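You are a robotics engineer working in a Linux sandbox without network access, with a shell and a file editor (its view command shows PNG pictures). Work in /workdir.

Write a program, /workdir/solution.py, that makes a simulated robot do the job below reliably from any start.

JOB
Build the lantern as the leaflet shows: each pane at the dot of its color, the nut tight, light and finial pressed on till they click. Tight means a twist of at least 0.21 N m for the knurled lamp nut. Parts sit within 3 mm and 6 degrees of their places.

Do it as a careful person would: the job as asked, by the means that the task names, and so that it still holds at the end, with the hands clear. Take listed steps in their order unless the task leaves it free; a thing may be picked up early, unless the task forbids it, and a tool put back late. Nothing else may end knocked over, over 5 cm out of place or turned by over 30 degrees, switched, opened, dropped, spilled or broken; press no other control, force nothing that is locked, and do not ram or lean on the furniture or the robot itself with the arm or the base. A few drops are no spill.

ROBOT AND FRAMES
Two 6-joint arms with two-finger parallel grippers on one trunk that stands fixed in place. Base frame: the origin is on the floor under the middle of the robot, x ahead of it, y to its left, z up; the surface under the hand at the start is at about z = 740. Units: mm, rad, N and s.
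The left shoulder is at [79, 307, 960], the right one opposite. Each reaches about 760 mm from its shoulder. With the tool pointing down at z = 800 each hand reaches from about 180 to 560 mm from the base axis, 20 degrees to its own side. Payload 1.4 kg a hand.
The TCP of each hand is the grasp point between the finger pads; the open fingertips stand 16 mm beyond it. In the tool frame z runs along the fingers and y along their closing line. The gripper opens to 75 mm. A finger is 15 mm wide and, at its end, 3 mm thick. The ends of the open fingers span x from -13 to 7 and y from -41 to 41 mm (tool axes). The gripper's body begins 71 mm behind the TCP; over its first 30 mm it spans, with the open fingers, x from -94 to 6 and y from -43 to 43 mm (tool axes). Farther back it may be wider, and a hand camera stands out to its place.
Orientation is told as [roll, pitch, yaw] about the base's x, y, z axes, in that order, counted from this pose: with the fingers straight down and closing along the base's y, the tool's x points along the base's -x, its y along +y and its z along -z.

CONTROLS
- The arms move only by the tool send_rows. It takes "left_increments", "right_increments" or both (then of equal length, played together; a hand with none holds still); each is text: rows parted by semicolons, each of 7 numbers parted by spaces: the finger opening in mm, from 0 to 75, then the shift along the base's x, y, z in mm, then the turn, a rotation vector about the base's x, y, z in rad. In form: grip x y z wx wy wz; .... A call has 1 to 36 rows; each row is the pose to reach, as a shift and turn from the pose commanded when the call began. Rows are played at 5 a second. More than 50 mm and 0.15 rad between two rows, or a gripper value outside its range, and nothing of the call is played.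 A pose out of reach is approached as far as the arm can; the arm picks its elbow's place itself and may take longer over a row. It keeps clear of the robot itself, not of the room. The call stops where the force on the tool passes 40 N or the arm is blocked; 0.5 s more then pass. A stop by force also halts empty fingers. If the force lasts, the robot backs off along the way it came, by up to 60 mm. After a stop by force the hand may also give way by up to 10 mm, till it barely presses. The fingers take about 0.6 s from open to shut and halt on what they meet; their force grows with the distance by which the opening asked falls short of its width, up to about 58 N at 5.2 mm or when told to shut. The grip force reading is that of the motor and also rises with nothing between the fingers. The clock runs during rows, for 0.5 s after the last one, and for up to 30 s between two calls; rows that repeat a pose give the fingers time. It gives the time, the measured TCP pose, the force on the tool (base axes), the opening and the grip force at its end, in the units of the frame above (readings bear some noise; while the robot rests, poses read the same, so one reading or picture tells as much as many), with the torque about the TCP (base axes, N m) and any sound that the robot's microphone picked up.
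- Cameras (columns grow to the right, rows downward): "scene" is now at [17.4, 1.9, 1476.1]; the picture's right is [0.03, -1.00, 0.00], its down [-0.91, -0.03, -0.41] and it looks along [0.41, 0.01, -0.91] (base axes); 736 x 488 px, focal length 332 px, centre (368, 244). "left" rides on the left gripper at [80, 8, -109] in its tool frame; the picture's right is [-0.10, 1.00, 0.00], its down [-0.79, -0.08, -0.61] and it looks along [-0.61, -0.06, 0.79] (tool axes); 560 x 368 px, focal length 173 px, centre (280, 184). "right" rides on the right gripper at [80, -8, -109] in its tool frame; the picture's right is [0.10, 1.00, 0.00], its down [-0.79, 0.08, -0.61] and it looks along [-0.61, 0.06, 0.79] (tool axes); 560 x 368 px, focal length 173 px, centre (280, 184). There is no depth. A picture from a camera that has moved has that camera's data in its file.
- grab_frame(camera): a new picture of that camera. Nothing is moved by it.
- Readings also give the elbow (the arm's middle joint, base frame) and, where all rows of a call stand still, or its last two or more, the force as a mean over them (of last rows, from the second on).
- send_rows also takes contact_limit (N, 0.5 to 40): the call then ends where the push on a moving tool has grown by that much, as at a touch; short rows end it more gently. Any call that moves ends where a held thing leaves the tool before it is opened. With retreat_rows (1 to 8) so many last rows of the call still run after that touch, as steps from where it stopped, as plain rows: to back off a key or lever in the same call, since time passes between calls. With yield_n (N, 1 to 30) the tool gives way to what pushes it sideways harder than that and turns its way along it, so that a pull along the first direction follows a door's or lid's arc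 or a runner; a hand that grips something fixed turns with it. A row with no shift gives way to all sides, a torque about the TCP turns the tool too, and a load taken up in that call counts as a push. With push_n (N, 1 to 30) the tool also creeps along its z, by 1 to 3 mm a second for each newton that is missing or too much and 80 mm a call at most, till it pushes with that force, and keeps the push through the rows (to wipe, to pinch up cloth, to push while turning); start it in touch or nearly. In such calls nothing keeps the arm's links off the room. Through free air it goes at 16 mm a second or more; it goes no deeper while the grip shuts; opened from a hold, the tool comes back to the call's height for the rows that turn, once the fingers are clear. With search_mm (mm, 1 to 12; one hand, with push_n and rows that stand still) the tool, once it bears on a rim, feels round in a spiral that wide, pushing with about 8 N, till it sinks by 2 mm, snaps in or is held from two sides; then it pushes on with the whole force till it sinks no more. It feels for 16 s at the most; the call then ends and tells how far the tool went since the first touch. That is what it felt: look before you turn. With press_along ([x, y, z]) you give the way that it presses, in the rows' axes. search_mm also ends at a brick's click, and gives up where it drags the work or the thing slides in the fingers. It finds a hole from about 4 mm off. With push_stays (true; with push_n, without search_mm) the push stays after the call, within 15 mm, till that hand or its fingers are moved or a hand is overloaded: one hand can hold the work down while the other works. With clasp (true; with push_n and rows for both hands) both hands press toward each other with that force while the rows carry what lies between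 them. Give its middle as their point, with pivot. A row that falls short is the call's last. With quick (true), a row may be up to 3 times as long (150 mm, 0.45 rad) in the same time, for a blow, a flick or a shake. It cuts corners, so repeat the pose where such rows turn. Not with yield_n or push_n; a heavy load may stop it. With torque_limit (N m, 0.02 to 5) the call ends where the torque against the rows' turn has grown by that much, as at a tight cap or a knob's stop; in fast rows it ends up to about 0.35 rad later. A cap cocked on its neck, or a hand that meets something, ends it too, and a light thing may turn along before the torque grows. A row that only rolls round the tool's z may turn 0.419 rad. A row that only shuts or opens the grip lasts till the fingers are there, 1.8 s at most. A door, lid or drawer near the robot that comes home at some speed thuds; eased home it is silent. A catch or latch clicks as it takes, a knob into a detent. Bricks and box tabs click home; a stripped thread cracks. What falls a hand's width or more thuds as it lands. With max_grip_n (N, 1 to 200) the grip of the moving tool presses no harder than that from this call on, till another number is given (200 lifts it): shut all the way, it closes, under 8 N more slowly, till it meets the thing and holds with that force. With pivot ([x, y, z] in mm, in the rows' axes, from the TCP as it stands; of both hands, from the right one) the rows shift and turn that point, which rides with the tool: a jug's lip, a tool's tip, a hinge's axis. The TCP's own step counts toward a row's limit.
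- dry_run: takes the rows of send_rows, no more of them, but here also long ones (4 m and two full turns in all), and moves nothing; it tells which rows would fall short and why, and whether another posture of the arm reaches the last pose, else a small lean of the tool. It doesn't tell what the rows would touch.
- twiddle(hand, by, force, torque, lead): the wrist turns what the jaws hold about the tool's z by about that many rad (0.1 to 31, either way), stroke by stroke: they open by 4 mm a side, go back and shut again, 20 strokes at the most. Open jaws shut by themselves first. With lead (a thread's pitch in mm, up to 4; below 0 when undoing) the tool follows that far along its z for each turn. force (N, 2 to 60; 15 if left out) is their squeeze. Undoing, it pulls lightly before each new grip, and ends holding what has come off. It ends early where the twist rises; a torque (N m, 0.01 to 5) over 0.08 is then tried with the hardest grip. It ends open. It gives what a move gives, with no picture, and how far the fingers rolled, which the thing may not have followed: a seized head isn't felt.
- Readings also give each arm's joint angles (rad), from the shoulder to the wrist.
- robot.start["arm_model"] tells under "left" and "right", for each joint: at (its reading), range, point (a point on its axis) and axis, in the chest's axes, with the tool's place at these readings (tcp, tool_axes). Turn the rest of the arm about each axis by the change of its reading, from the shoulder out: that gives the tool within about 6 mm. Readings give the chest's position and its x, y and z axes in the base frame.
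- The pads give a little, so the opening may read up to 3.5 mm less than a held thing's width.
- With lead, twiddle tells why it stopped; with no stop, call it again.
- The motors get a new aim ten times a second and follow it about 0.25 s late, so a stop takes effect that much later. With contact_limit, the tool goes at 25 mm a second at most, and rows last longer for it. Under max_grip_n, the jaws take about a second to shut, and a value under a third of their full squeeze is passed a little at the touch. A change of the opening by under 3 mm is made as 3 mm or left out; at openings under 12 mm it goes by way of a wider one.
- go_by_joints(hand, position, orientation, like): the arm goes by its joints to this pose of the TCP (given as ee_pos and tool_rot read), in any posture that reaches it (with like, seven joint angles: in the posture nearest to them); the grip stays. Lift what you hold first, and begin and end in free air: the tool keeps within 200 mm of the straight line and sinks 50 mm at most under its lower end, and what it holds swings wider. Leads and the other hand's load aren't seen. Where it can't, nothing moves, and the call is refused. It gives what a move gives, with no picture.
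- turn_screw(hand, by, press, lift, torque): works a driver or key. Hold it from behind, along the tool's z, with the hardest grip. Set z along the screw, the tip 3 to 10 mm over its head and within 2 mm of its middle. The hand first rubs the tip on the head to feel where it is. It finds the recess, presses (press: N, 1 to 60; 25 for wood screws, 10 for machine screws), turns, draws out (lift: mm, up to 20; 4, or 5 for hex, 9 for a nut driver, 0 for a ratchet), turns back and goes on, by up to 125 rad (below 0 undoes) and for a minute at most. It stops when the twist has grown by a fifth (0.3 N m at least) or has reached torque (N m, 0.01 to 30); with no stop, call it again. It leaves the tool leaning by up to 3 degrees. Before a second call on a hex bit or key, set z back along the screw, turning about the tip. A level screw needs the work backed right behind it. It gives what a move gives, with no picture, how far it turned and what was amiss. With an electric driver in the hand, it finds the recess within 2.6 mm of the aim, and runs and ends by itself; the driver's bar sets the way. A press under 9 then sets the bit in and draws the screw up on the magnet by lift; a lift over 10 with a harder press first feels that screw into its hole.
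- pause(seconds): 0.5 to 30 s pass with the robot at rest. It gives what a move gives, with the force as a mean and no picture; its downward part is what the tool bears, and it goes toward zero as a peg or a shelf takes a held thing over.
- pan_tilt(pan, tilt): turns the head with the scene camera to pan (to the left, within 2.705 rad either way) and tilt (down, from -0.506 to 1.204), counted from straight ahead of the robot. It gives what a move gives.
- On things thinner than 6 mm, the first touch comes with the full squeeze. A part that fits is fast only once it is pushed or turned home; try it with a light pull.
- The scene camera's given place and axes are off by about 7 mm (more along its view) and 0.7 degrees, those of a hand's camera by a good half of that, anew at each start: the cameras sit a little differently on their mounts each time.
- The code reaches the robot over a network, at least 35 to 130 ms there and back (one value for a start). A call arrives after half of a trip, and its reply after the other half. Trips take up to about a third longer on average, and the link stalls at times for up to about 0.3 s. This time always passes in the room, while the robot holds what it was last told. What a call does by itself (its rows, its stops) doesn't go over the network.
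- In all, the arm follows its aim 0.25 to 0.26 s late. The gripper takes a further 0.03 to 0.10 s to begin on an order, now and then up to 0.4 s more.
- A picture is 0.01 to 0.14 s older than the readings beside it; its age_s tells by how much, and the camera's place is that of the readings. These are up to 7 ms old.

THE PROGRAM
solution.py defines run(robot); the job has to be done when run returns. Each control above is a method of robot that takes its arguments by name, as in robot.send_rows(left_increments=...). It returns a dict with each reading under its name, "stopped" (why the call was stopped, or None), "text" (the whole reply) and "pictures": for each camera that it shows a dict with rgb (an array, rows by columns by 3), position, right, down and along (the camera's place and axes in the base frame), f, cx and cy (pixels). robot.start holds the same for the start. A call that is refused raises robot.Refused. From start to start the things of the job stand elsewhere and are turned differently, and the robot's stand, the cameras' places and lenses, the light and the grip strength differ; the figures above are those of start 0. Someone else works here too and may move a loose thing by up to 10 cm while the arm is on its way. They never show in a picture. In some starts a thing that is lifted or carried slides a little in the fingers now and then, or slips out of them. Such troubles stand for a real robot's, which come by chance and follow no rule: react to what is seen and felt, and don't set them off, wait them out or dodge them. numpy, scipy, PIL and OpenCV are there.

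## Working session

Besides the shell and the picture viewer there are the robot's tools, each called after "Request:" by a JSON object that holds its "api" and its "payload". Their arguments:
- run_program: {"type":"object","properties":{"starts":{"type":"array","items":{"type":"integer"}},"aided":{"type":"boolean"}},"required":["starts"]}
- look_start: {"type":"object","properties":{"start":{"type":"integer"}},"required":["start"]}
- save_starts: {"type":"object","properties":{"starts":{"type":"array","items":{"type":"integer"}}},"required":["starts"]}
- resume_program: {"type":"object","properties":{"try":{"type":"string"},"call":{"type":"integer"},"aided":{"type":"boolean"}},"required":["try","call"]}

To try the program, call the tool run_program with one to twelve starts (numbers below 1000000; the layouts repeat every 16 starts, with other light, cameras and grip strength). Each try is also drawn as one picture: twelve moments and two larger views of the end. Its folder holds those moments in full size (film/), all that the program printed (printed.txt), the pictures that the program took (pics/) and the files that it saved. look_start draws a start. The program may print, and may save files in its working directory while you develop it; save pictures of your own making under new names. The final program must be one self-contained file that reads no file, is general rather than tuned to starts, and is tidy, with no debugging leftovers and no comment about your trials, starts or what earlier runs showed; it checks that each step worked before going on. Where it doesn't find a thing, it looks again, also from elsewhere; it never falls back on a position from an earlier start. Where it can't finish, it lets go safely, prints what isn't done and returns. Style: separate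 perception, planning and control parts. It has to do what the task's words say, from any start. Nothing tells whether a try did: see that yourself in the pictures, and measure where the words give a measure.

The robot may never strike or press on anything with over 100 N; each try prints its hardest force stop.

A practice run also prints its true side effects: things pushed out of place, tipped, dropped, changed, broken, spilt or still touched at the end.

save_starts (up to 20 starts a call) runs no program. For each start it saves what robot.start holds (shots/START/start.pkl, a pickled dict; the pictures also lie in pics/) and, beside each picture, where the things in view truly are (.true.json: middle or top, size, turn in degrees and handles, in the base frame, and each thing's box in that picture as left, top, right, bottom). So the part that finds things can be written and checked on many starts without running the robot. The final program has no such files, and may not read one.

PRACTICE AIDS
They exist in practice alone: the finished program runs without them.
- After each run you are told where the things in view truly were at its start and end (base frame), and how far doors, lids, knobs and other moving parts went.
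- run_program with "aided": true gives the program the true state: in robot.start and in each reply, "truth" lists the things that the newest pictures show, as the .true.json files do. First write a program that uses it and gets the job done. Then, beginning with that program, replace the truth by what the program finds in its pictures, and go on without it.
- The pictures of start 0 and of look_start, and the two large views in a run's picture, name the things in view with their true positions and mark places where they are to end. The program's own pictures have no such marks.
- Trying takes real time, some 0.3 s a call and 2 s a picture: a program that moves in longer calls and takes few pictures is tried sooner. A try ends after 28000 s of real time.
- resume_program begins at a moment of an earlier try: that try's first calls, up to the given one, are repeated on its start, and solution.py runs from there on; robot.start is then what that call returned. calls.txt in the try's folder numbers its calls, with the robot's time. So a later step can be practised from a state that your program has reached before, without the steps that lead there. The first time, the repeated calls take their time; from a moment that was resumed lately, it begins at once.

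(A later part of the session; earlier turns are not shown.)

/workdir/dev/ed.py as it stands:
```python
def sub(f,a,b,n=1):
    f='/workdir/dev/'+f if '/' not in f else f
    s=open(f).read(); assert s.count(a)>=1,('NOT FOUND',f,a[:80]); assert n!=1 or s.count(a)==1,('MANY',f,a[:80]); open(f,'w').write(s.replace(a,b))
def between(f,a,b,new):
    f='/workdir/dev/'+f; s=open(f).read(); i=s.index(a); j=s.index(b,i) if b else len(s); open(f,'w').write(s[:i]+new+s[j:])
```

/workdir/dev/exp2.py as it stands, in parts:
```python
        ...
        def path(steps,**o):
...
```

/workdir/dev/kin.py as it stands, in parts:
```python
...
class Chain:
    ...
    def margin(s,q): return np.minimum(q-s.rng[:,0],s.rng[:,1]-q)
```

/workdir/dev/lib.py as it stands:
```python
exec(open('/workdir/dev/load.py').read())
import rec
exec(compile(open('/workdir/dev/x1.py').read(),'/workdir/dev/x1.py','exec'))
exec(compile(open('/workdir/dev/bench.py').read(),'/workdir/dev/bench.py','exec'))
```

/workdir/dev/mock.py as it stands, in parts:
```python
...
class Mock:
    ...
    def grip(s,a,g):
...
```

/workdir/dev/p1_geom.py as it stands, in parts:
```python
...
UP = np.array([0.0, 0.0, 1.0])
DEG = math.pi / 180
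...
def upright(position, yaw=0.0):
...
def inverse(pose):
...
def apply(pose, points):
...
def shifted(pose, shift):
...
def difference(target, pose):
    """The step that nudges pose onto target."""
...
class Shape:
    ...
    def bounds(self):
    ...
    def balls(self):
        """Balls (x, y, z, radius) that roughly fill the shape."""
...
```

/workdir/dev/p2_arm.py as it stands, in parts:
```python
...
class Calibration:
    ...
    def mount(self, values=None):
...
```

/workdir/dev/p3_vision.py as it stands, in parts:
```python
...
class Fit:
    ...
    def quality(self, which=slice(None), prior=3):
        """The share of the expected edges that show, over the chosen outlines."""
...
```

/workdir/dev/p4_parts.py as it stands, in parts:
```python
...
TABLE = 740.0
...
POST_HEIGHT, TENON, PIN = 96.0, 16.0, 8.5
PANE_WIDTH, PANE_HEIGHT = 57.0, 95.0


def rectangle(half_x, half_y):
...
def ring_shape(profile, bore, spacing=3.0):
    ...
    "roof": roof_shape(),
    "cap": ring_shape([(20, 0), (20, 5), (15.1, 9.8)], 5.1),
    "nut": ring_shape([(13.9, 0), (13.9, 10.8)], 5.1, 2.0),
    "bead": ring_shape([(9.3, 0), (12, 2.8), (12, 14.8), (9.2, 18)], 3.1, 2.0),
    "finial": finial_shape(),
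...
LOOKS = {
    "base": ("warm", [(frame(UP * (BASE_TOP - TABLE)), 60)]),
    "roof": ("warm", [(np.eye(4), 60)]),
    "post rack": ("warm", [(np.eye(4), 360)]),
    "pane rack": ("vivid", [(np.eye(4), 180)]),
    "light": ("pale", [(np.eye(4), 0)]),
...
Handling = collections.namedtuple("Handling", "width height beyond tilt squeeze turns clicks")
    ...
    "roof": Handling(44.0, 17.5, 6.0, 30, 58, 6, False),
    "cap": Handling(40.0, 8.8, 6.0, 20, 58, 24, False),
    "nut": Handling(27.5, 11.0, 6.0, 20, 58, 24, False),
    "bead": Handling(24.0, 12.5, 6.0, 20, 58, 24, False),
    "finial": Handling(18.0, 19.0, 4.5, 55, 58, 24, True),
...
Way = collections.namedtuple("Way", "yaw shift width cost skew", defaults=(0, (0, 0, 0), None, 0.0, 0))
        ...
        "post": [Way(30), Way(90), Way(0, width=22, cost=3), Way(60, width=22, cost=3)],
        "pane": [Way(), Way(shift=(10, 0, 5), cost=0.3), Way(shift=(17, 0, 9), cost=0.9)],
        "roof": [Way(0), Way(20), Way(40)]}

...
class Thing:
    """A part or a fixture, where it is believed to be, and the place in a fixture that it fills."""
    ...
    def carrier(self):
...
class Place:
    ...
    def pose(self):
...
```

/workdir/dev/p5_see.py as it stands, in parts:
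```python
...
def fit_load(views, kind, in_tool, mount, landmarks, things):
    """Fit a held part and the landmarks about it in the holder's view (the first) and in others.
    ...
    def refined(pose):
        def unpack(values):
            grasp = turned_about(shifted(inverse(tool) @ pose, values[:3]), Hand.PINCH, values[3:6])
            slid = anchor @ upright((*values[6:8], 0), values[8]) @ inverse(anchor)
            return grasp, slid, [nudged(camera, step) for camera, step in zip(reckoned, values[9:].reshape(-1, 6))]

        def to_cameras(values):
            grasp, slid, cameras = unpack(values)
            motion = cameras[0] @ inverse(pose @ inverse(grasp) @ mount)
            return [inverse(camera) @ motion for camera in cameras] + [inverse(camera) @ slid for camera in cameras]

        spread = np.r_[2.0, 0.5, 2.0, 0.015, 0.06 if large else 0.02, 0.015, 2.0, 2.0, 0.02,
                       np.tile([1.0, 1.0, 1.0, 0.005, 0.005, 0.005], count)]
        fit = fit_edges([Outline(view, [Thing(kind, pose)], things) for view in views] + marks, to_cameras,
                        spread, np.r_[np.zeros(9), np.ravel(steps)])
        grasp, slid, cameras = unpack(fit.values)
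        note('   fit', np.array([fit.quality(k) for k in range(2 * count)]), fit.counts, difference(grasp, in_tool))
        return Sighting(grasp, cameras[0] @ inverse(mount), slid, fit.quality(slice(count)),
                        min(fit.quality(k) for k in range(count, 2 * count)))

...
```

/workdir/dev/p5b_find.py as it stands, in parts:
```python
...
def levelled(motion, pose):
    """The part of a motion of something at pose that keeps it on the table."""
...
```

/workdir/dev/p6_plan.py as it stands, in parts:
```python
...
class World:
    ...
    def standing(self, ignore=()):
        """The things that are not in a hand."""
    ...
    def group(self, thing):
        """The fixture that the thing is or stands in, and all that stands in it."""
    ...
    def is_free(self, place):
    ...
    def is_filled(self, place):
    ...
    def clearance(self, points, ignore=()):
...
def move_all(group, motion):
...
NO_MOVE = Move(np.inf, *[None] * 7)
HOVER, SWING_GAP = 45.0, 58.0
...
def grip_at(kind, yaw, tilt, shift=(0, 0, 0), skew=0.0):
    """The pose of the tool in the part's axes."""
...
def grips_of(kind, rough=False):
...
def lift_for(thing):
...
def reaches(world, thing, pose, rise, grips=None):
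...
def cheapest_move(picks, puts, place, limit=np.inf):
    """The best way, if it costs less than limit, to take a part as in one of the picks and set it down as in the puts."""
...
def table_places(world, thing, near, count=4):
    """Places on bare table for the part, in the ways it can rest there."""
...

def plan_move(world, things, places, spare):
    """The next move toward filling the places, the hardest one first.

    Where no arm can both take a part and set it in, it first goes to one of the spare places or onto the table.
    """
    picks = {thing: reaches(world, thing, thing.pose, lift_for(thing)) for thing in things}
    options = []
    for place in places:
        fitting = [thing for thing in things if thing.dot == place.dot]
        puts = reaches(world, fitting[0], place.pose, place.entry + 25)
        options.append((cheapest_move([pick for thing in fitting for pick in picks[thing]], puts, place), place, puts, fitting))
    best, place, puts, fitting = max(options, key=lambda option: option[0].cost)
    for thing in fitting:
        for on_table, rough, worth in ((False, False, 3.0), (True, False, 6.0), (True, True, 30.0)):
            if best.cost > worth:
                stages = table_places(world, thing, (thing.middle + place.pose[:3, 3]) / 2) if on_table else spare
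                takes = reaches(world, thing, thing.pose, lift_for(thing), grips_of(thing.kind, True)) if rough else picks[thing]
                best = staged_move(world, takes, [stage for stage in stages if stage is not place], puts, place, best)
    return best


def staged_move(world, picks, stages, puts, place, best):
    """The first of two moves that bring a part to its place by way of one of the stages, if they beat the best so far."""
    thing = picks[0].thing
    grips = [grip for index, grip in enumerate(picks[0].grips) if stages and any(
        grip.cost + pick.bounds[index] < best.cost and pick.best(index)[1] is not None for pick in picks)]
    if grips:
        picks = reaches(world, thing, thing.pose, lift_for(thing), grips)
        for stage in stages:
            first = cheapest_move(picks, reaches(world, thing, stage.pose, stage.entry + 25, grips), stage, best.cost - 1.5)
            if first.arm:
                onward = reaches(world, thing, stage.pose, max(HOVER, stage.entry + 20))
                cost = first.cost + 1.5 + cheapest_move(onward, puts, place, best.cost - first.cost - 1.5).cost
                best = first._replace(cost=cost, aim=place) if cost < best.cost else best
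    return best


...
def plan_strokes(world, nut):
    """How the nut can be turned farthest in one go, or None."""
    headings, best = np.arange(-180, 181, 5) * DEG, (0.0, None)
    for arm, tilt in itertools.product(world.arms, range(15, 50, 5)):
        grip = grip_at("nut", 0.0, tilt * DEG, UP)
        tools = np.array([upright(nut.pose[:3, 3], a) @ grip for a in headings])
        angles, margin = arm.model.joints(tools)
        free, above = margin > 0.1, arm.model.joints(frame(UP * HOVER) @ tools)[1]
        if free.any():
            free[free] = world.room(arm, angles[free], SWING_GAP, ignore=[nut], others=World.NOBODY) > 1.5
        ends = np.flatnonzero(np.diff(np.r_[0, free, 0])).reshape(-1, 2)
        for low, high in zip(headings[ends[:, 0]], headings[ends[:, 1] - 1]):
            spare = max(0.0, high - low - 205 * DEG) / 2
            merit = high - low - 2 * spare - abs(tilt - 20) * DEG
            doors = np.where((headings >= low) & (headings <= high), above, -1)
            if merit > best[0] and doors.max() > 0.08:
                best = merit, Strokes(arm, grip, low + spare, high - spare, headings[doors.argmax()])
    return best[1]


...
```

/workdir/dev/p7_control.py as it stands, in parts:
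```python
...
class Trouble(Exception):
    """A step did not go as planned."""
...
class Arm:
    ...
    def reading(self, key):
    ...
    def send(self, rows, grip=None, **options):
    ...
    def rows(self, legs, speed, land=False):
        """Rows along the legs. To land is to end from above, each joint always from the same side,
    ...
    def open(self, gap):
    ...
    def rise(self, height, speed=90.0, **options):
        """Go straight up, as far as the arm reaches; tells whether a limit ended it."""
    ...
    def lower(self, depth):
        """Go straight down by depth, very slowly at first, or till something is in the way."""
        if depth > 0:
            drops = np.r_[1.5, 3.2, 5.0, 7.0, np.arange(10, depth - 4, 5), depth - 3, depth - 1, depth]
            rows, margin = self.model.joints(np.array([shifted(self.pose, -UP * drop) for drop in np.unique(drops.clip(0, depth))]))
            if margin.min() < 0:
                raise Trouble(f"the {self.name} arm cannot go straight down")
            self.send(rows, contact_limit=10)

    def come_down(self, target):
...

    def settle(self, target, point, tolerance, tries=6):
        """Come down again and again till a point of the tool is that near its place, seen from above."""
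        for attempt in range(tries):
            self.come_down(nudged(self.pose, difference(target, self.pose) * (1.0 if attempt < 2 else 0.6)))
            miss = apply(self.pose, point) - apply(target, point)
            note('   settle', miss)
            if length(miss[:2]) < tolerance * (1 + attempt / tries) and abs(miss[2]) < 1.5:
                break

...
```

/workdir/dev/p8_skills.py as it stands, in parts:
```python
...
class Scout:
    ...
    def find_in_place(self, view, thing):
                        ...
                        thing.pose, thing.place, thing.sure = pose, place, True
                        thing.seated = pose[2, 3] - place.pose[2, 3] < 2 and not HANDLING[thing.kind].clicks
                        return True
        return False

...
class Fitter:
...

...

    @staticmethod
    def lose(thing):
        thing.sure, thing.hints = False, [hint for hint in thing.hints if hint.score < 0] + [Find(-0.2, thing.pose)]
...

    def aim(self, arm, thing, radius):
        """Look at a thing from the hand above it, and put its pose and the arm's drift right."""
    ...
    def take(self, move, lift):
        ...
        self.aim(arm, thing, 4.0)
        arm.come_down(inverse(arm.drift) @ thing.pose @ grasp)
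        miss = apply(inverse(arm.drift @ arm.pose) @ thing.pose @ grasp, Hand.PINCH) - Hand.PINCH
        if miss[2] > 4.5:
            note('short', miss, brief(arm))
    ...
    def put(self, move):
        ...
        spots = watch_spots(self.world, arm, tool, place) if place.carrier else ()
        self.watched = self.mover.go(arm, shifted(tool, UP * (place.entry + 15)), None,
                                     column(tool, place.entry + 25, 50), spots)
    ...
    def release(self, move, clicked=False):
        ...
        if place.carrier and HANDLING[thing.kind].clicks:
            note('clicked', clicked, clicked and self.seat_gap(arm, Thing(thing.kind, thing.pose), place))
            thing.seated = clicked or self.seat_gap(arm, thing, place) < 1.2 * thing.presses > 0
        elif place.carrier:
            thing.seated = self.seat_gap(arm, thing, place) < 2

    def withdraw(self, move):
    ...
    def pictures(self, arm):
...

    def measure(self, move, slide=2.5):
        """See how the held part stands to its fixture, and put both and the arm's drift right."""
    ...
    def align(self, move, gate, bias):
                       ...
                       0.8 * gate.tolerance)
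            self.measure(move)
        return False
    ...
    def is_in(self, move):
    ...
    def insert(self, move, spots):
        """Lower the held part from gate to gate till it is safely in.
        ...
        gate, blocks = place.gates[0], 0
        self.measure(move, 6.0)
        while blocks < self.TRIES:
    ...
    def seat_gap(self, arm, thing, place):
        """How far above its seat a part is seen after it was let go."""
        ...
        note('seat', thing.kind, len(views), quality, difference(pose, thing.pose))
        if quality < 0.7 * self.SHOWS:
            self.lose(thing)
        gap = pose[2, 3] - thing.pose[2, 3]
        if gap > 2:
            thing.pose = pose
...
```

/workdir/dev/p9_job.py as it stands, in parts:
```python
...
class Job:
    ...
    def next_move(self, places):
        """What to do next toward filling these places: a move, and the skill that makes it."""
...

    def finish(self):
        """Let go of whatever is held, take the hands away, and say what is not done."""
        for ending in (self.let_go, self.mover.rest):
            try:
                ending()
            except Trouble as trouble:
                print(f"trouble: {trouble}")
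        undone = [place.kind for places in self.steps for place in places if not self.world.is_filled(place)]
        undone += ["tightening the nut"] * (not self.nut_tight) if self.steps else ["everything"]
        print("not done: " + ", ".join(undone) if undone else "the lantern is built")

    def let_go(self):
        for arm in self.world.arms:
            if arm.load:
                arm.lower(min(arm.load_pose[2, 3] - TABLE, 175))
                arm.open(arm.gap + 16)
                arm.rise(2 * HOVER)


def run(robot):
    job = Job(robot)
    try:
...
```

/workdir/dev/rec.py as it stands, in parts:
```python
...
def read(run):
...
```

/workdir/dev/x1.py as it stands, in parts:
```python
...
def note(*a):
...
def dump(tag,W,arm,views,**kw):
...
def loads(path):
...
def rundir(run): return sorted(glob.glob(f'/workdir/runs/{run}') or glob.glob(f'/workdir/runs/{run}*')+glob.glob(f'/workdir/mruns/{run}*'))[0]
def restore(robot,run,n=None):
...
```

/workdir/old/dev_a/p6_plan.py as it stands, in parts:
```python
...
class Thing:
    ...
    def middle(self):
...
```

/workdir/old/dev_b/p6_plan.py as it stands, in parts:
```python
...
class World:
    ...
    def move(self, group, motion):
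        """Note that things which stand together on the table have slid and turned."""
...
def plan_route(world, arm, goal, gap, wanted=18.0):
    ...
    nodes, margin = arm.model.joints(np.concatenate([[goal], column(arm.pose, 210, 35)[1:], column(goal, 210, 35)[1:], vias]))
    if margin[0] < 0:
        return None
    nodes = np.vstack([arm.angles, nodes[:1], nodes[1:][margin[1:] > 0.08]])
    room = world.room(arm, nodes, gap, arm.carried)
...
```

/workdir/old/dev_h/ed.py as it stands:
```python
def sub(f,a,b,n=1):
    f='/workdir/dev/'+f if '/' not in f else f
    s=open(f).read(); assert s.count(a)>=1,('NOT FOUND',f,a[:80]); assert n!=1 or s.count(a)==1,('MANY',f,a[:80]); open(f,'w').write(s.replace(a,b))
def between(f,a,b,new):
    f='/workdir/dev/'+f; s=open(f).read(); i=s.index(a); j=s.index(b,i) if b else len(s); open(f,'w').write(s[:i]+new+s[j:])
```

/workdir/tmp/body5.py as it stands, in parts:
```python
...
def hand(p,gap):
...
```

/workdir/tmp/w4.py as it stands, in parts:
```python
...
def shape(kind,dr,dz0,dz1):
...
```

```bash
cd /workdir; PYTHONPATH=dev python - <<'E'
from ed import *
sub('p4_parts.py','ring_shape([(20, 0), (20, 5), (15.1, 9.8)], 5.1)','ring_shape([(19.8, 0), (19.8, 4.9), (14.9, 9.6)], 5.1)')
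sub('p4_parts.py','ring_shape([(13.9, 0), (13.9, 10.8)], 5.1, 2.0)','ring_shape([(13.7, 0), (13.7, 10.8)], 5.1, 2.0)')
sub('p4_parts.py','ring_shape([(9.3, 0), (12, 2.8), (12, 14.8), (9.2, 18)], 3.1, 2.0)','ring_shape([(9.1, 0), (11.8, 2.8), (11.8, 14.8), (9.0, 18)], 3.1, 2.0)')
sub('p4_parts.py','"cap": Handling(40.0, 8.8,','"cap": Handling(40.0, 8.5,')
sub('p4_parts.py','"nut": Handling(27.5, 11.0,','"nut": Handling(27.5, 10.5,')
sub('p4_parts.py','"bead": Handling(24.0, 12.5,','"bead": Handling(24.0, 11.5,')
sub('p6_plan.py','grip = grip_at("nut", 0.0, tilt * DEG, UP)','grip = grip_at("nut", 0.0, tilt * DEG, 1.5 * UP)')
between('p8_skills.py','    def measure(self, move, slide=2.5):','    @staticmethod\n    def offset','''    def measure(self, move):
        """See how the held part stands to its fixture, and put both and the arm's drift right."""
        arm, landmarks, views = move.arm, self.world.group(move.place.carrier), self.pictures(move.arm)
        dump('measure', self.world, arm, views, landmarks=landmarks, slide=0)
        seen = fit_load(views, move.thing.kind, arm.in_tool, arm.model.mount(), landmarks, self.world.standing())
        note('  measure', seen.part, seen.marks, 'slid', difference(seen.slid @ landmarks[0].pose, landmarks[0].pose)[[0, 1, 5]],
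             'dG', difference(seen.in_tool, arm.in_tool), 'drift', difference(seen.tool, views[0].tool)[:3])
        if seen.marks < 0.8 * self.SHOWS:
            self.lose(landmarks[0])
        if seen.part > max(self.SHOWS, 0.58 * seen.marks):
            move_all(landmarks, levelled(seen.slid, landmarks[0].pose))
            arm.in_tool, arm.drift = seen.in_tool, seen.tool @ inverse(views[0].tool)
        elif not self.is_in(move):
            raise Trouble(f"the {move.thing.kind} has shifted in the hand")

''')
sub('p8_skills.py','self.measure(move, 6.0)','self.measure(move)')
sub('p8_skills.py','UP * (place.entry + 15)','UP * (place.entry + 22)')
sub('p8_skills.py','''        arm.come_down(inverse(arm.drift) @ thing.pose @ grasp)
''','''        arm.come_down(inverse(arm.drift) @ thing.pose @ grasp)
        arm.ease()
''')
sub('p7_control.py','''    def settle(self,''','''    def ease(self):
        """Take the push off a hand that has come to rest on something."""
        push = self.reading("wrist_force")[2]
        if push > 14:
            note('ease', push)
            self.rise(push / 10)

    def settle(self,''')
sub('p8_skills.py','''            note('clicked', clicked, clicked and self.seat_gap(arm, Thing(thing.kind, thing.pose), place))
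''','''            note('clicked', clicked)
''')
sub('p8_skills.py','thing.seated = self.seat_gap(arm, thing, place) < 2\n','thing.seated = self.seat_gap(arm, thing, place) < SEATED\n')
sub('p8_skills.py','''        if quality < 0.7 * self.SHOWS:
            self.lose(thing)
        gap = pose[2, 3] - thing.pose[2, 3]
        if gap > 2:''','''        if quality < 1.1 * self.SHOWS:
            self.lose(thing)
        gap = pose[2, 3] - thing.pose[2, 3]
        if gap > SEATED:''')
sub('p8_skills.py','thing.seated = pose[2, 3] - place.pose[2, 3] < 2 and','thing.seated = pose[2, 3] - place.pose[2, 3] < SEATED and')
sub('p4_parts.py','PANE_WIDTH, PANE_HEIGHT = 57.0, 95.0\n','PANE_WIDTH, PANE_HEIGHT = 57.0, 95.0\nSEATED = 2.4  # a part seen less than this above its seat is home\n')
sub('p5_see.py',"        note('   fit', np.array([fit.quality(k) for k in range(2 * count)]), fit.counts, difference(grasp, in_tool))\n","")
# lying pane
sub('p4_parts.py','''        "pane": [Way(), Way(shift=(10, 0, 5), cost=0.3), Way(shift=(17, 0, 9), cost=0.9)],''','''        "pane": [Way(), Way(shift=(10, 0, 5), cost=0.3), Way(shift=(17, 0, 9), cost=0.9)]
        + [Way(90, (0, y, 10), PANE_WIDTH, cost=4) for y in (-6.4, 6.4)],''')
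E
cat dev/events.py; cat dev/mrun.py; cat dev/mall.sh; sed -n 1,200p dev/mock.py | cut -c1-220
```

```text
EV['n']=lambda lay,seed:None
import sys,os; sys.path.insert(0,'/workdir/dev')
os.environ['OMP_NUM_THREADS']=os.environ['OPENBLAS_NUM_THREADS']='1'
from lib import *
exec(compile(open('/workdir/dev/mock.py').read(),'/workdir/dev/mock.py','exec'))
import lib,contextlib
lib.note=note
EV={}
exec(open('/workdir/dev/events.py').read())
mode=sys.argv[1]; Job.PATIENCE=int(os.environ.get("PAT",Job.PATIENCE))
for lay in sys.argv[2:]:
    lay,seed=(list(map(int,lay.split(':')))+[0])[:2]
    d=f'/workdir/mruns/{mode}{lay:02d}_{seed}'; os.makedirs(d,exist_ok=True); os.chdir(d); t0=time.time()
    for f in glob.glob('*.png')+glob.glob('*.pkl'): os.remove(f)
    m=Mock(lay,seed,EV[mode](lay,seed),d if os.environ.get('PICS') else None); r=begin(m); r.f=open(os.devnull,'wb')
    with open('printed.txt','w') as f, contextlib.redirect_stdout(f):
        try: job=Job(r); job.prepare(); job.build(); job.finish()
        except Exception: print(' '.join(traceback.format_exc().splitlines()[-4:]))
    print(lay,m.verdict(),'wall %.0f'%(time.time()-t0),[l.strip() for l in open('printed.txt') if not l.startswith('done')],flush=True)
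#!/bin/bash
# mall.sh mode layouts...
cd /workdir; m=$1; shift
printf '%s\n' "$@" | timeout 575 xargs -P 2 -n 1 python dev/mrun.py $m 2>&1 | sort -n | cut -c1-${W:-500}
"""dev: kinematic mock of the robot with a flat-shaded renderer"""
COL={'base':(165,115,80),'roof':(170,120,85),'post rack':(140,110,65),'pane rack':(140,110,65),'light':(196,195,184),'tube':(166,168,160),'post':(150,115,55),
     'cap':(150,120,45),'nut':(140,112,48),'bead':(20,140,150),'finial':(150,120,45),'leaflet':(200,199,188),'stand':(70,70,72),'hand':(38,38,40)}
PANE=[(50,80,200),(50,150,70),(225,130,40),(140,60,190),(200,40,45),(215,190,40)]
def _hull(c): return np.unique(ConvexHull(c).equations.round(5),axis=0),c
def _disc(c,r,z,n=16,phase=0): return _hull(np.vstack([at_height(regular_polygon(r,n,phase,c),z+d) for d in(-.08,.08)]))
@functools.lru_cache(None)
def _solids(shape,kind):
    out=[(_hull(h),None) for h in shape.hulls]; dark=(60,61,58) if kind in('light','tube') else (30,22,15)
    if kind=='base':
        for k in range(6):
            a=(30+60*k)*DEG; out+=[(_disc(heading(a)*POST_RING,8.25,0,3,a+math.pi),dark),(_disc(heading(60*k*DEG)*DOT_RING,6.4,0),PANE[k])]
    if kind=='roof':
        out+=[(_disc(c,3.8,z),dark) for c in regular_polygon(POST_RING,6) for z in(0,7.5)]+[(_disc((0,0),5.2,z),dark) for z in(0,22)]
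    if kind in('light','tube','cap','nut','bead'):
        out+=[(_disc((0,0),{'tube':15.5,'bead':3.1}.get(kind,5.1),z),dark) for z in(0,shape.bounds[1][2])]
    if kind=='finial': out.append((_disc((0,0),3,0),dark))
    return out
SNAP={'light':15,'finial':3}
TABLETOP=Shape().box((100,-560,700),(800,900,740)); ROD=(150,120,60)
def render(cam,f,w,h,items,rng,S=1.5):
    W,H=int(w*S),int(h*S); F=f*S; Z=np.full((H,W),1e6,np.float32); I=np.full((H,W,3),(150,150,140),np.float32)
    X=((np.arange(W)+.5-W/2)/F).astype(np.float32); Y=((np.arange(H)+.5-H/2)/F).astype(np.float32); back=inverse(cam); light=unit((0.35,0.45,0.8))
    for shape,kind,pose,col in items:
        T=back@pose
        for i,((pl,c),c2) in enumerate(_solids(shape,kind)):
            loc=apply(T,c)
            if loc[:,2].max()<5: continue
            if loc[:,2].min()>3:
                px=loc[:,:2]/loc[:,2:]*F+(W/2,H/2); lo=np.maximum(px.min(0).astype(int)-1,0); hi=np.minimum(px.max(0).astype(int)+2,(W,H))
            elif kind in('table','leaflet','stand'): lo,hi=(0,0),(W,H)
            else: continue
            if hi[0]<=lo[0] or hi[1]<=lo[1]: continue
            n=(pl[:,:3]@T[:3,:3].T); d=pl[:,3]-n@T[:3,3]; n=n.astype(np.float32); x=X[lo[0]:hi[0]][None]; y=Y[lo[1]:hi[1]][:,None]
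            if (d<=0).all(): continue
            # inverse depth
            en=np.full((y.size,x.size),1e6,np.float32); lv=np.zeros_like(en); idx=np.zeros(en.shape,np.int8)
            for k in range(len(d)):
                q=(n[k,0]*x+n[k,2])+n[k,1]*y; q*=np.float32(-1/(d[k] or 1e-6))
                if d[k]>0: m=q<en; np.minimum(en,q,out=en); idx[m]=k
                else: np.maximum(lv,q,out=lv)
            z=Z[lo[1]:hi[1],lo[0]:hi[0]]; m=(en>lv)&(en*z>1)
            nw=pl[:,:3]@pose[:3,:3].T; sh=(0.62+0.38*(nw@light)/0.8*np.where(nw@light>0,1,0.5))
            cc=ROD if kind=='base' and 0<i<3 else c2 or col
            z[m]=1/en[m]; I[lo[1]:hi[1],lo[0]:hi[0]][m]=(sh[:,None]*cc)[idx[m]]
    I=cv2.GaussianBlur(cv2.resize(I,(w,h),interpolation=cv2.INTER_AREA),(0,0),0.5)
    return (I+rng.normal(0,1.5,I.shape)).clip(0,255).astype(np.uint8)
class Mock:
    class Refused(Exception): pass
    def __init__(s,lay,seed=0,events=None,out=None):
        s.rng=rng=np.random.default_rng(lay+100*seed); st=pickle.load(open(f'/workdir/shots/{lay}/start.pkl','rb')); L=pickle.load(open('/workdir/tmp/layouts.pkl','rb'))[lay]
        s.st=st; s.arms={}; s.clock=0; s.events=events or (lambda m,what,a:None); s.pics=0; s.calls=0; s.cpu=0; s.out=out; s.problems=[]; s.last=time.process_time()
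        for n,side in SIDES.items():
            a=type('A',(),{})(); a.name=n; a.side=side; a.model=Calibration(side,st['chest position']); a.model.values=rng.normal(size=24)*Calibration.SPREAD*np.r_[[.8]*18,[.3]*6]
            a.cmd=frame(st[n+'_ee_pos'],Rotation.from_euler('xyz',st[n+'_tool_rot']).as_matrix()@TOOL_DOWN); a.read=a.cmd.copy(); a.angles=a.model.linkage.joints(a.read)[0]
            a.gap=75.; a.load=None; a.in_tool=None; a.force=0; a.torque=0; a.carried=None; a.turn=None; s.arms[n]=a
        s.W=W=World(list(s.arms.values()))
        for kind,P in L.items():
            g=as_delivered(kind); move_all(g,P); W.things+=g; W.places+=[t.place for t in g[1:]]
        for t,d in zip(W.of_kind('pane'),rng.permutation(6)): t.dot=int(d)
        s.base=W.of_kind('base')[0]; s.steps=leaflet_steps(s.base); W.places+=[p for ps in s.steps for p in ps]; s.nut=0.; s.home={id(t):t.pose.copy() for t in W.things}
        s.head=View(st['pictures']['scene']).told; s.pan,s.tilt=st['head pan, tilt']; s.head0=(s.head,s.pan,s.tilt); s.head_err=np.r_[rng.normal(size=3)*(3,3,6),rng.normal(size=3)*0.007]
        s.heard=False; s.start=s.reply(); s.start['pictures']={c:s.picture(c) for c in('scene','left','right')}
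    def say(s,*a):
        s.problems.append(' '.join(map(str,a))); note('MOCK',*a)
    def tool(s,a): return a.model.tool(a.angles)
    def picture(s,c):
        items=[(TABLETOP,'table',np.eye(4),(122,141,127))]+[(t.shape,t.kind,t.pose,PANE[t.dot] if t.kind=='pane' else COL[t.kind]) for t in s.W.things]
        items+=[(Hand.shape(a.side,round(a.gap)),'hand',s.tool(a),COL['hand']) for a in s.arms.values()]
        if c=='scene': told=s.head; true=nudged(told,s.head_err); f,w,h=s.st['pictures']['scene']['f'],736,488
        else:
            a=s.arms[c]; told=a.read@Calibration.MOUNTS[a.side]; true=s.tool(a)@a.model.mount(); f,w,h=173.,560,368
        s.pics+=1; rgb=render(true,f,w,h,items,s.rng)
        if s.out: cv2.imwrite(f'{s.out}/{s.calls:04d}_{c}.png',rgb[...,::-1])
        return dict(rgb=rgb,position=told[:3,3],right=told[:3,0],down=told[:3,1],along=told[:3,2],f=f,cx=w/2,cy=h/2)
    def enter(s):
        d=time.process_time()-s.last; s.cpu+=d; s.clock+=d+0.1; s.calls+=1; s.events(s,'call',None)
    def reply(s,stopped=None,text=''):
        r={'stopped':stopped,'text':text+('\nheard: snap' if s.heard else ''),'clock':round(s.clock,1),'chest position':s.st['chest position'],'pictures':{}}; s.heard=False
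        for n,a in s.arms.items():
            r.update({n+'_ee_pos':a.read[:3,3].round(1).tolist(),n+'_tool_rot':Rotation.from_matrix(a.read[:3,:3]@TOOL_DOWN).as_euler('xyz').round(3).tolist(),
                      n+'_wrist_force':[0,0,3+a.force],n+'_ft_torque':[0,0,a.torque],n+'_finger_gap':a.gap,n+'_grip_force':0})
        s.last=time.process_time(); return r
    def grab_frame(s,camera):
        s.enter(); p=s.picture(camera); r=s.reply(); r['pictures'][camera]=p; return r
    def pause(s,seconds):
        s.enter(); return s.reply()
    def pan_tilt(s,pan,tilt):
        s.enter(); H,p0,t0=s.head0; H=turned_about(H,H[:3,3],UP*-p0); H=turned_about(H,H[:3,3],np.array([0,tilt-t0,0])); s.head=turned_about(H,H[:3,3],UP*pan); s.clock+=1; return s.reply()
    def place_of(s,t,P,reach=7):
        for p in s.W.places:
            if p.kind==t.kind and s.W.is_free(p):
                o=apply(P,p.tip)-apply(p.pose,p.tip)
                if length(o[:2])<reach and lean_of(P)<0.3: return p,o
        return None,None
    def support(s,a,T,search,force):
        """shift that contact gives the tool"""
        t=a.load; P=T@a.in_tool; p,o=s.place_of(t,P,14); old=apply(t.pose,p.tip)[2]-apply(p.pose,p.tip)[2] if p else 0
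        if p is None or o[2]>p.entry and old>p.entry-1:
            low=apply(P,t.shape.corners)[:,2].min(); return UP*max(0,TABLE-low)
        play=99
        for g in p.gates:
            if o[2]<g.height:
                if old>=g.height-.3 and min(play,length(o[:2]))>(4.5 if search else g.tolerance+0.7): return UP*(g.height-o[2])
                play=g.tolerance*1.5 if g is not p.gates[-1] and g.tolerance>1 else .3
        snap=SNAP.get(t.kind,0); floor=0
        if snap and not getattr(t,'snapped',False):
            if o[2]<snap and max((snap-o[2])*2.5,force or 0)>getattr(s,'snap_n',{}).get(t.kind,13): t.snapped=True; s.heard=True
            else: floor=snap
        return np.r_[-o[:2]*max(0,1-play/max(length(o[:2]),1e-6)),max(0,floor-o[2])]
    def grip(s,a,g):
        T=s.tool(a)
        if a.load or a.turn is not None:
            if g>a.gap+1:
                t,a.load,a.carried,a.turn=a.load,None,None,None
                if t: s.drop(t)
                a.gap=g
            return
        if g<a.gap:
            for t in s.W.standing():
                if t.kind in HANDLING:
                    loc=apply(inverse(T)@t.pose,t.shape.corners); pad=apply(inverse(t.pose)@T,np.array([(x,y,z) for x in(-5,0,5) for y in np.arange(-a.gap/2,a.gap/2,.5) for z in(4,9,14)]))
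                    ins=t.shape.clearance(pad)<0
                    if ins.any():
                        y=apply(inverse(T)@t.pose,pad[ins])[:,1]; w=np.ptp(y)+.5
                        if w>g:
                            a.gap=w-1; c=(y.max()+y.min())/2
                            if abs(c)>3: s.say('off-centre grip',t.kind,round(c,1))
                            if t.kind=='nut' and t.place: a.turn=yaw_of(T); return
                            if getattr(t,'snapped',0): s.say('regrip of snapped',t.kind)
                            a.inside=t.place; t.place=None; a.load=t; a.in_tool=shifted(inverse(T)@t.pose,(0,-c,0)); t.pose=T@a.in_tool; a.carried=(t.shape,a.in_tool); a.since=s.calls; return
        a.gap=g
    def drop(s,t,scatter=0):
        p,o=s.place_of(t,t.pose,3)
        if p and o[2]<p.entry+1:
            n=HANDLING[t.kind].turns; e=wrap(yaw_of(t.pose)-yaw_of(p.pose),2*math.pi/n) if n<24 else 0
            if abs(e)>5*DEG: s.say('turned',t.kind,e/DEG)
            snap=SNAP.get(t.kind,0)
            t.pose=upright(p.pose[:3,3]+UP*(snap if snap and not getattr(t,'snapped',0) else 0),yaw_of(t.pose)-e); t.place=p
        else:
            low=apply(t.pose,t.shape.corners)[:,2].min()
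            if low>TABLE+4: s.say('dropped',t.kind,t.pose[:3,3].round())
            if low>TABLE+4 or t.kind in('post','pane','finial') and lean_of(t.pose)<1:
                rest=upright((0,0,0),s.rng.uniform(-3,3))@LOOKS[t.kind][1][0][0]
                for k in range(500):
                    c=np.r_[t.middle[:2]+s.rng.normal(size=2)*(scatter+k),TABLE]; t2=shifted(rest,c-apply(rest,t.shape.middle)*(1,1,0))
                    if s.W.clearance(apply(t2,t.shape.corners),[t]).min()>4: break
                t.pose=t2
            else:
                if lean_of(t.pose)<0.3: t.pose=upright(t.pose[:3,3],yaw_of(t.pose))
                t.pose=shifted(t.pose,UP*(TABLE-apply(t.pose,t.shape.corners)[:,2].min()))
    def send_rows(s,left_increments=None,right_increments=None,push_n=None,press_along=None,search_mm=None,torque_limit=None,quick=False,max_grip_n=None,contact_limit=None,yield_n=None):
        s.enter(); R={n:np.array([r.split() for r in t.split(';')],float) for n,t in(('left',left_increments),('right',right_increments)) if t}
        k=3 if quick else 1; N=len(list(R.values())[0]); stopped=None; text=''
        for r in R.values():
            d=np.diff(np.vstack([np.zeros(7),r]),axis=0)
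            if len(r)!=N or N>36 or np.linalg.norm(d[:,1:4],axis=1).max()>50*k or np.linalg.norm(d[:,4:],axis=1).max()>.15*k or r[:,0].min()<0 or r[:,0].max()>75:
                s.say('refused',np.linalg.norm(d[:,1:4],axis=1).max(),np.linalg.norm(d[:,4:],axis=1).max()); raise s.Refused('rows')
        C={n:s.arms[n].cmd.copy() for n in R}; creep=0; worst={}; noise={n:np.r_[s.rng.normal(size=3)*.3,0,0,0]*(np.abs(R[n][:,1:]).max()>1e-3) for n in R}
        for i in range(N):
            s.clock+=.2
            for n,r in R.items():
                a=s.arms[n]
                if abs(r[i,0]-a.gap)>1:
                    if i==0 and np.abs(r[0,1:]).max()<1e-3: s.clock+=.6
                    s.grip(a,r[i,0])
                if push_n and a.turn is None: creep+=3.2*(1+1.5*(i==N-1))
                a.cmd=nudged(C[n],r[i,1:]+np.r_[np.array(press_along or (0,0,0))*creep,0,0,0]); read=nudged(a.cmd,noise[n]); ang,m=a.model.linkage.joints(read)
                if m<-0.03: s.say('out of reach',n,m.round(2)); text='out of reach'; continue
                T=a.model.tool(ang); a.force=0; a.torque=0
                if a.load:
                    sh=s.support(a,T,search_mm,push_n)
                    if length(sh)>0:
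                        read=shifted(read,sh); ang=a.model.linkage.joints(read)[0]; T=a.model.tool(ang); a.force=sh[2]*2.5
                        if push_n and sh[2]>0: a.cmd=read.copy(); creep-=sh[2]; a.force=push_n
                        if contact_limit and a.force>contact_limit: a.cmd=read.copy(); stopped='contact'; a.force=0
                        if a.force>40: s.say('force',a.force); stopped='force'
                    a.load.pose=T@a.in_tool
                a.read,a.angles=read,ang
                if a.turn is not None:
                    nut=s.W.of_kind('nut')[0]; d=wrap(a.turn-yaw_of(T)); a.turn=yaw_of(T); s.nut+=d; full=2*math.pi*(THREAD_START-NUT_SEAT)
                    nut.pose=shifted(nut.place.pose,-UP*min(s.nut,full)/2/math.pi); a.torque=max(0,s.nut-full)/DEG*0.004; s.tq=a.torque
                    if torque_limit and a.torque>torque_limit: stopped='torque'
                s.events(s,'row',a)
            for n in R:
                a=s.arms[n]; ig=[a.load] if a.load else [t for t in s.W.standing() if a.turn is not None and t.kind=='nut']
                rm=s.W.room(a,a.angles,a.gap,ignore=ig,others=World.NOBODY)[0]
                if a.load and not s.place_of(a.load,a.load.pose,12)[0]:
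                    pts=apply(a.load.pose,a.load.shape.corners); rm=min(rm,s.W.clearance(pts).min())
                o=s.W.other(a); rm2=distances_between(arm_balls(a,a.angles,a.gap,a.carried),arm_balls(o,o.angles,o.gap,o.carried)).min()+25
                if min(rm,rm2)<worst.get(n,(0,))[0]: worst[n]=(round(min(rm,rm2),1),'arms' if rm2<rm else 'thing',i,s.tool(a)[:3,3].round())
            if stopped: break
        for n,w in worst.items():
            if w[0]<-1: s.say('collision',n,*w)
        s.clock+=.5; return s.reply(stopped,text)
    def verdict(s):
        bad=[p.kind for ps in s.steps for p in ps if not any(t.place is p and t.dot==p.dot and (getattr(t,'snapped',0) or t.kind not in SNAP) for t in s.W.things)]
        return 'missing %s tq %.2f clock %.0f cpu %.0f calls %d pics %d problems %d %s'%(bad,getattr(s,'tq',0),s.clock,s.cpu,s.calls,s.pics,len(s.problems),s.problems[:6])
```

```bash
cd /workdir; PYTHONPATH=dev python - <<'E'
from ed import *
between('p6_plan.py','def plan_move(','def staged_move(','''def plan_move(world, things, places, spare):
    """The next move toward filling the places, the hardest one first.

    Where no arm can both take a part and set it in, it first goes to one of the spare places or onto the table,
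    or at worst onto the table and from there to a spare place.
    """
    picks = {thing: reaches(world, thing, thing.pose, lift_for(thing)) for thing in things}
    options = []
    for place in places:
        fitting = [thing for thing in things if thing.dot == place.dot]
        puts = reaches(world, fitting[0], place.pose, place.entry + 25)
        options.append((cheapest_move([pick for thing in fitting for pick in picks[thing]], puts, place), place, puts, fitting))
    best, place, puts, fitting = max(options, key=lambda option: option[0].cost)
    for thing in fitting:
        table = table_places(world, thing, (thing.middle + place.pose[:3, 3]) / 2) if best.cost > 6 else []
        for stages, rough, worth in ((spare, False, 3.0), (table, False, 6.0), (table, True, 30.0)):
            if best.cost > worth:
                takes = reaches(world, thing, thing.pose, lift_for(thing), grips_of(thing.kind, True)) if rough else picks[thing]
                best = staged_move(world, takes, [stage for stage in stages if stage is not place], puts, place, best)
        for stage in [] if best.arm else spare:
            best = staged_move(world, picks[thing], table, reaches(world, thing, stage.pose, stage.entry + 25), stage, best)
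    return best


''')
between('p9_job.py','    def finish(self):','def run(robot):','''    def finish(self):
        """Let go of whatever is held, take the hands away, and say what is not done."""
        undone = [place.kind for places in self.steps for place in places if not self.world.is_filled(place)]
        undone += ["tightening the nut"] * (not self.nut_tight) if self.steps else ["everything"]
        for ending in (self.draw_back, self.let_go, self.mover.rest) if undone else (self.mover.rest,):
            try:
                ending()
            except Trouble as trouble:
                print(f"trouble: {trouble}")
        print("not done: " + ", ".join(undone) if undone else "the lantern is built")

    def let_go(self):
        """Lower what could not be put aside till it touches, and open the hand."""
        for arm in self.world.arms:
            if arm.load:
                arm.lower(apply(arm.load_pose, arm.load.shape.corners)[:, 2].min() - TABLE + 3)
                arm.open(arm.gap + 16)
                arm.rise(2 * HOVER)


''')
sub('p7_control.py','''            if margin.min() < 0:
                raise Trouble(f"the {self.name} arm cannot go straight down")
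            self.send(rows, contact_limit=10)''','''            if margin[0] < 0:
                raise Trouble(f"the {self.name} arm cannot go straight down")
            self.send(rows[:np.argmin(np.r_[margin, -1] >= 0)], contact_limit=10)''')
sub('p7_control.py','"""Go straight down by depth, very slowly at first, or till something is in the way."""','"""Go straight down by depth, very slowly at first, as far as the arm reaches and nothing is in the way."""')
E
cat > tmp/lp.py <<'E'
import sys; sys.path.insert(0,'/workdir/dev')
from lib import *
import time,lib
rng=np.random.default_rng(int(sys.argv[1]))
for r in sys.argv[2:]:
    run='037_start'+r
    C=[c for c in loads(rundir(run)+'/cks.pkl')]
    ok=[]
    for c in C:
        job=restore(None,run,c[0])
        if job.steps[0][0].kind=='pane' and not c[3]: ok.append(c[0])
    for n in (ok[0],ok[2],ok[-1]):
        job=restore(None,run,n); W=job.world; job.move=NO_MOVE; places=job.steps[0]
        move,_=job.next_move(places); t=move.thing; c0=t.middle.copy(); t.place=None
        share=rng.choice([0,0,0.5,1])
        c0=c0*(1-share)+share*move.aim.pose[:3,3]
        for k in range(500):
            rest=upright((0,0,0),rng.uniform(-3,3))@LOOKS['pane'][1][0][0]
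            c=np.r_[c0[:2]+rng.normal(size=2)*(20+k),TABLE]; P=shifted(rest,c-apply(rest,t.shape.middle)*(1,1,0))
            if W.clearance(apply(P,t.shape.balls[:,:3]),[t]).min()>12: break
        t.pose=P; out=[]; t0=time.time()
        for k in range(4):
            try: move,_=job.next_move(places)
            except Trouble as e: out.append('NONE'); break
            job.move=move
            out.append('%s %s w%d t%d c%.1f'%(move.arm.name[0],move.place.carrier.kind if move.place.carrier else 'table',move.grip.width,math.acos(-move.grip.pose[2,2])/DEG,move.cost)+('' if move.thing is t else ' other'))
            m=move.thing; m.pose=move.place.pose@move.spin; m.place=move.place if move.place.carrier else None; m.seated=True
            if m is t and move.place in places and move.place.dot==t.dot: break
        print(r,n,np.round(c[:2]),'clear %d'%W.clearance(apply(P,t.shape.balls[:,:3]),[t]).min(),out,'%.0fs'%(time.time()-t0),flush=True)
E
(timeout 500 python tmp/lp.py 1 43 44 46 47 48 > tmp/a.txt 2>&1 &) ; timeout 500 python tmp/lp.py 2 49 50 51 52 53; cat tmp/a.txt
```

```text
49 240 [223.  21.] clear 16 ['NONE'] 2s
49 318 [ 359. -343.] clear 15 ['r table w57 t65 c12.6', 'r pane rack w57 t45 c8.0', 'r base w4 t25 c0.9'] 6s
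49 395 [ 344. -167.] clear 16 ['NONE'] 1s
50 245 [ 549. -162.] clear 29 ['NONE'] 1s
50 285 [ 530. -153.] clear 23 ['NONE'] 1s
50 439 [ 535. -254.] clear 14 ['NONE'] 0s
51 233 [ 684. -240.] clear 40 ['NONE'] 1s
51 291 [521.  -7.] clear 15 ['NONE'] 1s
51 405 [ 446. -239.] clear 26 ['r pane rack w57 t70 c9.2', 'r base w4 t25 c0.8'] 1s
52 240 [ 450. -292.] clear 13 ['NONE'] 1s
52 284 [570. 167.] clear 15 ['NONE'] 1s
52 452 [ 602. -233.] clear 25 ['NONE'] 0s
53 231 [314. 132.] clear 28 ['NONE'] 2s
53 287 [557.  18.] clear 13 ['NONE'] 1s
53 382 [ 552. -103.] clear 12 ['NONE'] 0s
43 249 [ 563. -342.] clear 20 ['NONE'] 1s
43 305 [419. -51.] clear 13 ['NONE'] 2s
43 450 [ 581. -355.] clear 29 ['NONE'] 0s
44 239 [ 384. -260.] clear 32 ['NONE'] 2s
44 313 [ 505. -224.] clear 13 ['NONE'] 1s
44 375 [ 616. -374.] clear 12 ['r pane rack w57 t45 c9.2', 'r base w4 t25 c0.6'] 0s
46 241 [ 473. -319.] clear 16 ['NONE'] 1s
46 283 [320. 255.] clear 24 ['l pane rack w57 t80 c10.5', 'r base w4 t50 c2.1'] 1s
46 427 [286.  33.] clear 14 ['r pane rack w57 t40 c10.1', 'r base w4 t25 c0.7'] 1s
47 239 [ 398. -208.] clear 13 ['NONE'] 1s
47 299 [ 382. -212.] clear 16 ['NONE'] 1s
47 362 [548. -58.] clear 13 ['NONE'] 0s
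48 250 [ 337. -165.] clear 12 ['NONE'] 1s
48 298 [ 288. -218.] clear 24 ['NONE'] 1s
48 399 [544. 109.] clear 34 ['l table w57 t119 c14.4', 'l pane rack w57 t65 c7.9', 'r base w4 t25 c0.6'] 2s
```

```bash
cd /workdir; python - <<'E'
s=open('tmp/lp.py').read()
s=s.replace("        t.pose=P; out=[]; t0=time.time()\n","""        t.pose=P; out=[]; t0=time.time()
        if os.environ.get('WHY'):
            G=grips_of('pane'); idx=[i for i,g in enumerate(G) if g.width>50]
            tl=lambda i:'%d'%round(math.atan2(-G[i].pose[2,0],-G[i].pose[2,2])/DEG)
            for pk in reaches(W,t,t.pose,45): print('   pick',pk.arm.name,'kin',len([i for i in idx if np.isfinite(pk.bounds[i])]),[tl(i) for i in idx if pk.best(i)[1] is not None])
            for st in [p for p in W.places if p.kind=='pane' and W.is_free(p) and p.carrier.kind!='base'][:2]:
                for pk in reaches(W,t,st.pose,43): print('   put ',st.local[1,3],pk.arm.name,' '.join(tl(i) for i in idx if pk.best(i)[1] is not None))
""").replace("import time,lib","import time,lib,os")
open('tmp/lp.py','w').write(s)
E
WHY=1 python tmp/lp.py 2 49 50 51 | cut -c1-200
```

```text
   pick left kin 39 []
   pick right kin 64 []
   put  -85.0 left 
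   put  -85.0 right -30 -25 -20 -15 -10 -5 0 5 10 15 20 25 30 35 40 45 -25 -20 -15 -10 -5 0 5 10 15 20 25 30 35 40 45
49 240 [223.  21.] clear 16 ['NONE'] 2s
   pick left kin 22 ['-40']
   pick right kin 80 ['65', '70', '75', '80', '85', '90', '95', '100', '105', '110', '-120', '-115', '-110', '-105', '-100', '-95', '-90', '-85', '-80', '-75', '-70', '-65', '-60', '-55', '-50', '-45'
   put  -85.0 left 
   put  -85.0 right -30 -25 -20 -15 -10 -5 0 5 10 15 20 25 30 35 40 45 50 55 -25 -20 -15 -10 -5 0 5 10 15 20 25 30 35 40 45 50 55 60
   put  51.0 left 
   put  51.0 right -25 -20 -15 -10 -5 0 5 10 15 20 25 30 35 40 45 50 55 60 -15 -10 -5 0 5 10 15 20 25 30 35 40 45 50 55 60 65 70
49 318 [ 359. -343.] clear 15 ['r table w57 t65 c12.6', 'r pane rack w57 t45 c8.0', 'r base w4 t25 c0.9'] 6s
   pick left kin 45 []
   pick right kin 23 []
   put  -85.0 left 
   put  -85.0 right -60 -55 -50 -45 -40 -35 -30 -25 -20 -15 -10 -5 0 5 10 15 20 25 30 35 40 45 50 55 -55 -50 -45 -40 -35 -30 -25 -20 -15 -10 -5 0 5 10 15 20 25 30 35 40 45 50 55 60
   put  -51.0 left 
   put  -51.0 right -50 -45 -40 -35 -30 -25 -20 -15 -10 -5 0 5 10 15 20 25 30 35 40 45 -45 -40 -35 -30 -25 -20 -15 -10 -5 0 5 10 15 20 25 30 35 40 45 50
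49 395 [ 344. -167.] clear 16 ['NONE'] 1s
   pick left kin 0 []
   pick right kin 6 []
   put  -85.0 left 
   put  -85.0 right -25 -20 -15 -10 -5 0 5 10 15 20 25 30 35 40 45 -15 -10 -5 0 5 10 15 20 25 30 35 40 45
50 245 [ 549. -162.] clear 29 ['NONE'] 1s
   pick left kin 0 []
   pick right kin 8 ['105', '110', '115']
   put  -85.0 left 
   put  -85.0 right -25 -20 -15 -10 -5 0 5 10 15 20 25 30 35 40 45 50 55 60 -15 -10 -5 0 5 10 15 20 25 30 35 40 45
   put  85.0 left 30 35 30 35 40
   put  85.0 right -25 -20 -15 -10 -5 0 5 10 15 20 25 30 35 40 45 -20 -15 -10 -5 0 5 10 15 20 25 30 35 40 45
50 285 [ 530. -153.] clear 23 ['NONE'] 1s
   pick left kin 0 []
   pick right kin 35 []
   put  -85.0 left 70 75 75
   put  -85.0 right -70 -65 -60 -55 -50 -45 -40 -35 -30 -25 -20 -15 -10 -5 0 5 10 15 20 25 30 35 40 45 50 55 60 65 70 75 -70 -65 -60 -55 -50 -45 -40 -35 -30 -25 -20 -15 -10 -5 0 5 10 15 20 25 30 35 40
   put  -51.0 left 60 65 70 75 65 70 75
   put  -51.0 right -70 -65 -60 -55 -50 -45 -40 -35 -30 -25 -20 -15 -10 -5 0 5 10 15 20 25 30 35 40 45 50 55 60 65 70 75 -60 -55 -50 -45 -40 -35 -30 -25 -20 -15 -10 -5 0 5 10 15 20 25 30 35 40 45 50 5
50 439 [ 535. -254.] clear 14 ['NONE'] 1s
   pick left kin 0 []
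   pick right kin 0 []
   put  -85.0 left 
   put  -85.0 right -25 -20 -15 -10 -5 0 5 10 15 20 25 30 35 40 45 -15 -10 -5 0 5 10 15 20 25 30 35 40 45
51 233 [ 684. -240.] clear 40 ['NONE'] 1s
   pick left kin 0 []
   pick right kin 6 []
   put  -85.0 left 
   put  -85.0 right -25 -20 -15 -10 -5 0 5 10 15 20 25 30 35 40 45 50 55 60 -15 -10 -5 0 5 10 15 20 25 30 35 40 45
   put  85.0 left 
   put  85.0 right -45 -40 -35 -30 -25 -20 -15 -10 -5 0 5 10 15 20 25 30 35 40 45 -40 -35 -30 -25 -20 -15 -10 -5 0 5 10 15 20 25 30 35 40 45
51 291 [521.  -7.] clear 15 ['NONE'] 1s
   pick left kin 24 ['-50', '-45', '-40']
   pick right kin 75 ['70', '75', '80', '85', '90', '95', '100', '105', '110', '115', '120', '-120', '-115', '-110', '-105', '-100', '-95', '-90', '-85', '-80', '-75', '-70', '-65', '-60', '-55', '-50
   put  -85.0 left 
   put  -85.0 right -70 -65 -60 -55 -50 -45 -40 -35 -30 -25 -20 -15 -10 -5 0 5 10 15 20 25 30 35 40 45 50 55 60 65 70 75 -70 -65 -60 -55 -50 -45 -40 -35 -30 -25 -20 -15 -10 -5 0 5 10 15 20 25 30 35 40
   put  -51.0 left 
   put  -51.0 right -70 -65 -60 -55 -50 -45 -40 -35 -30 -25 -20 -15 -10 -5 0 5 10 15 20 25 30 35 40 45 50 55 60 65 70 75 -70 -65 -60 -55 -50 -45 -40 -35 -30 -25 -20 -15 -10 -5 0 5 10 15 20 25 30 35 40
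51 405 [ 446. -239.] clear 26 ['r pane rack w57 t70 c9.2', 'r base w4 t25 c0.8'] 1s
```

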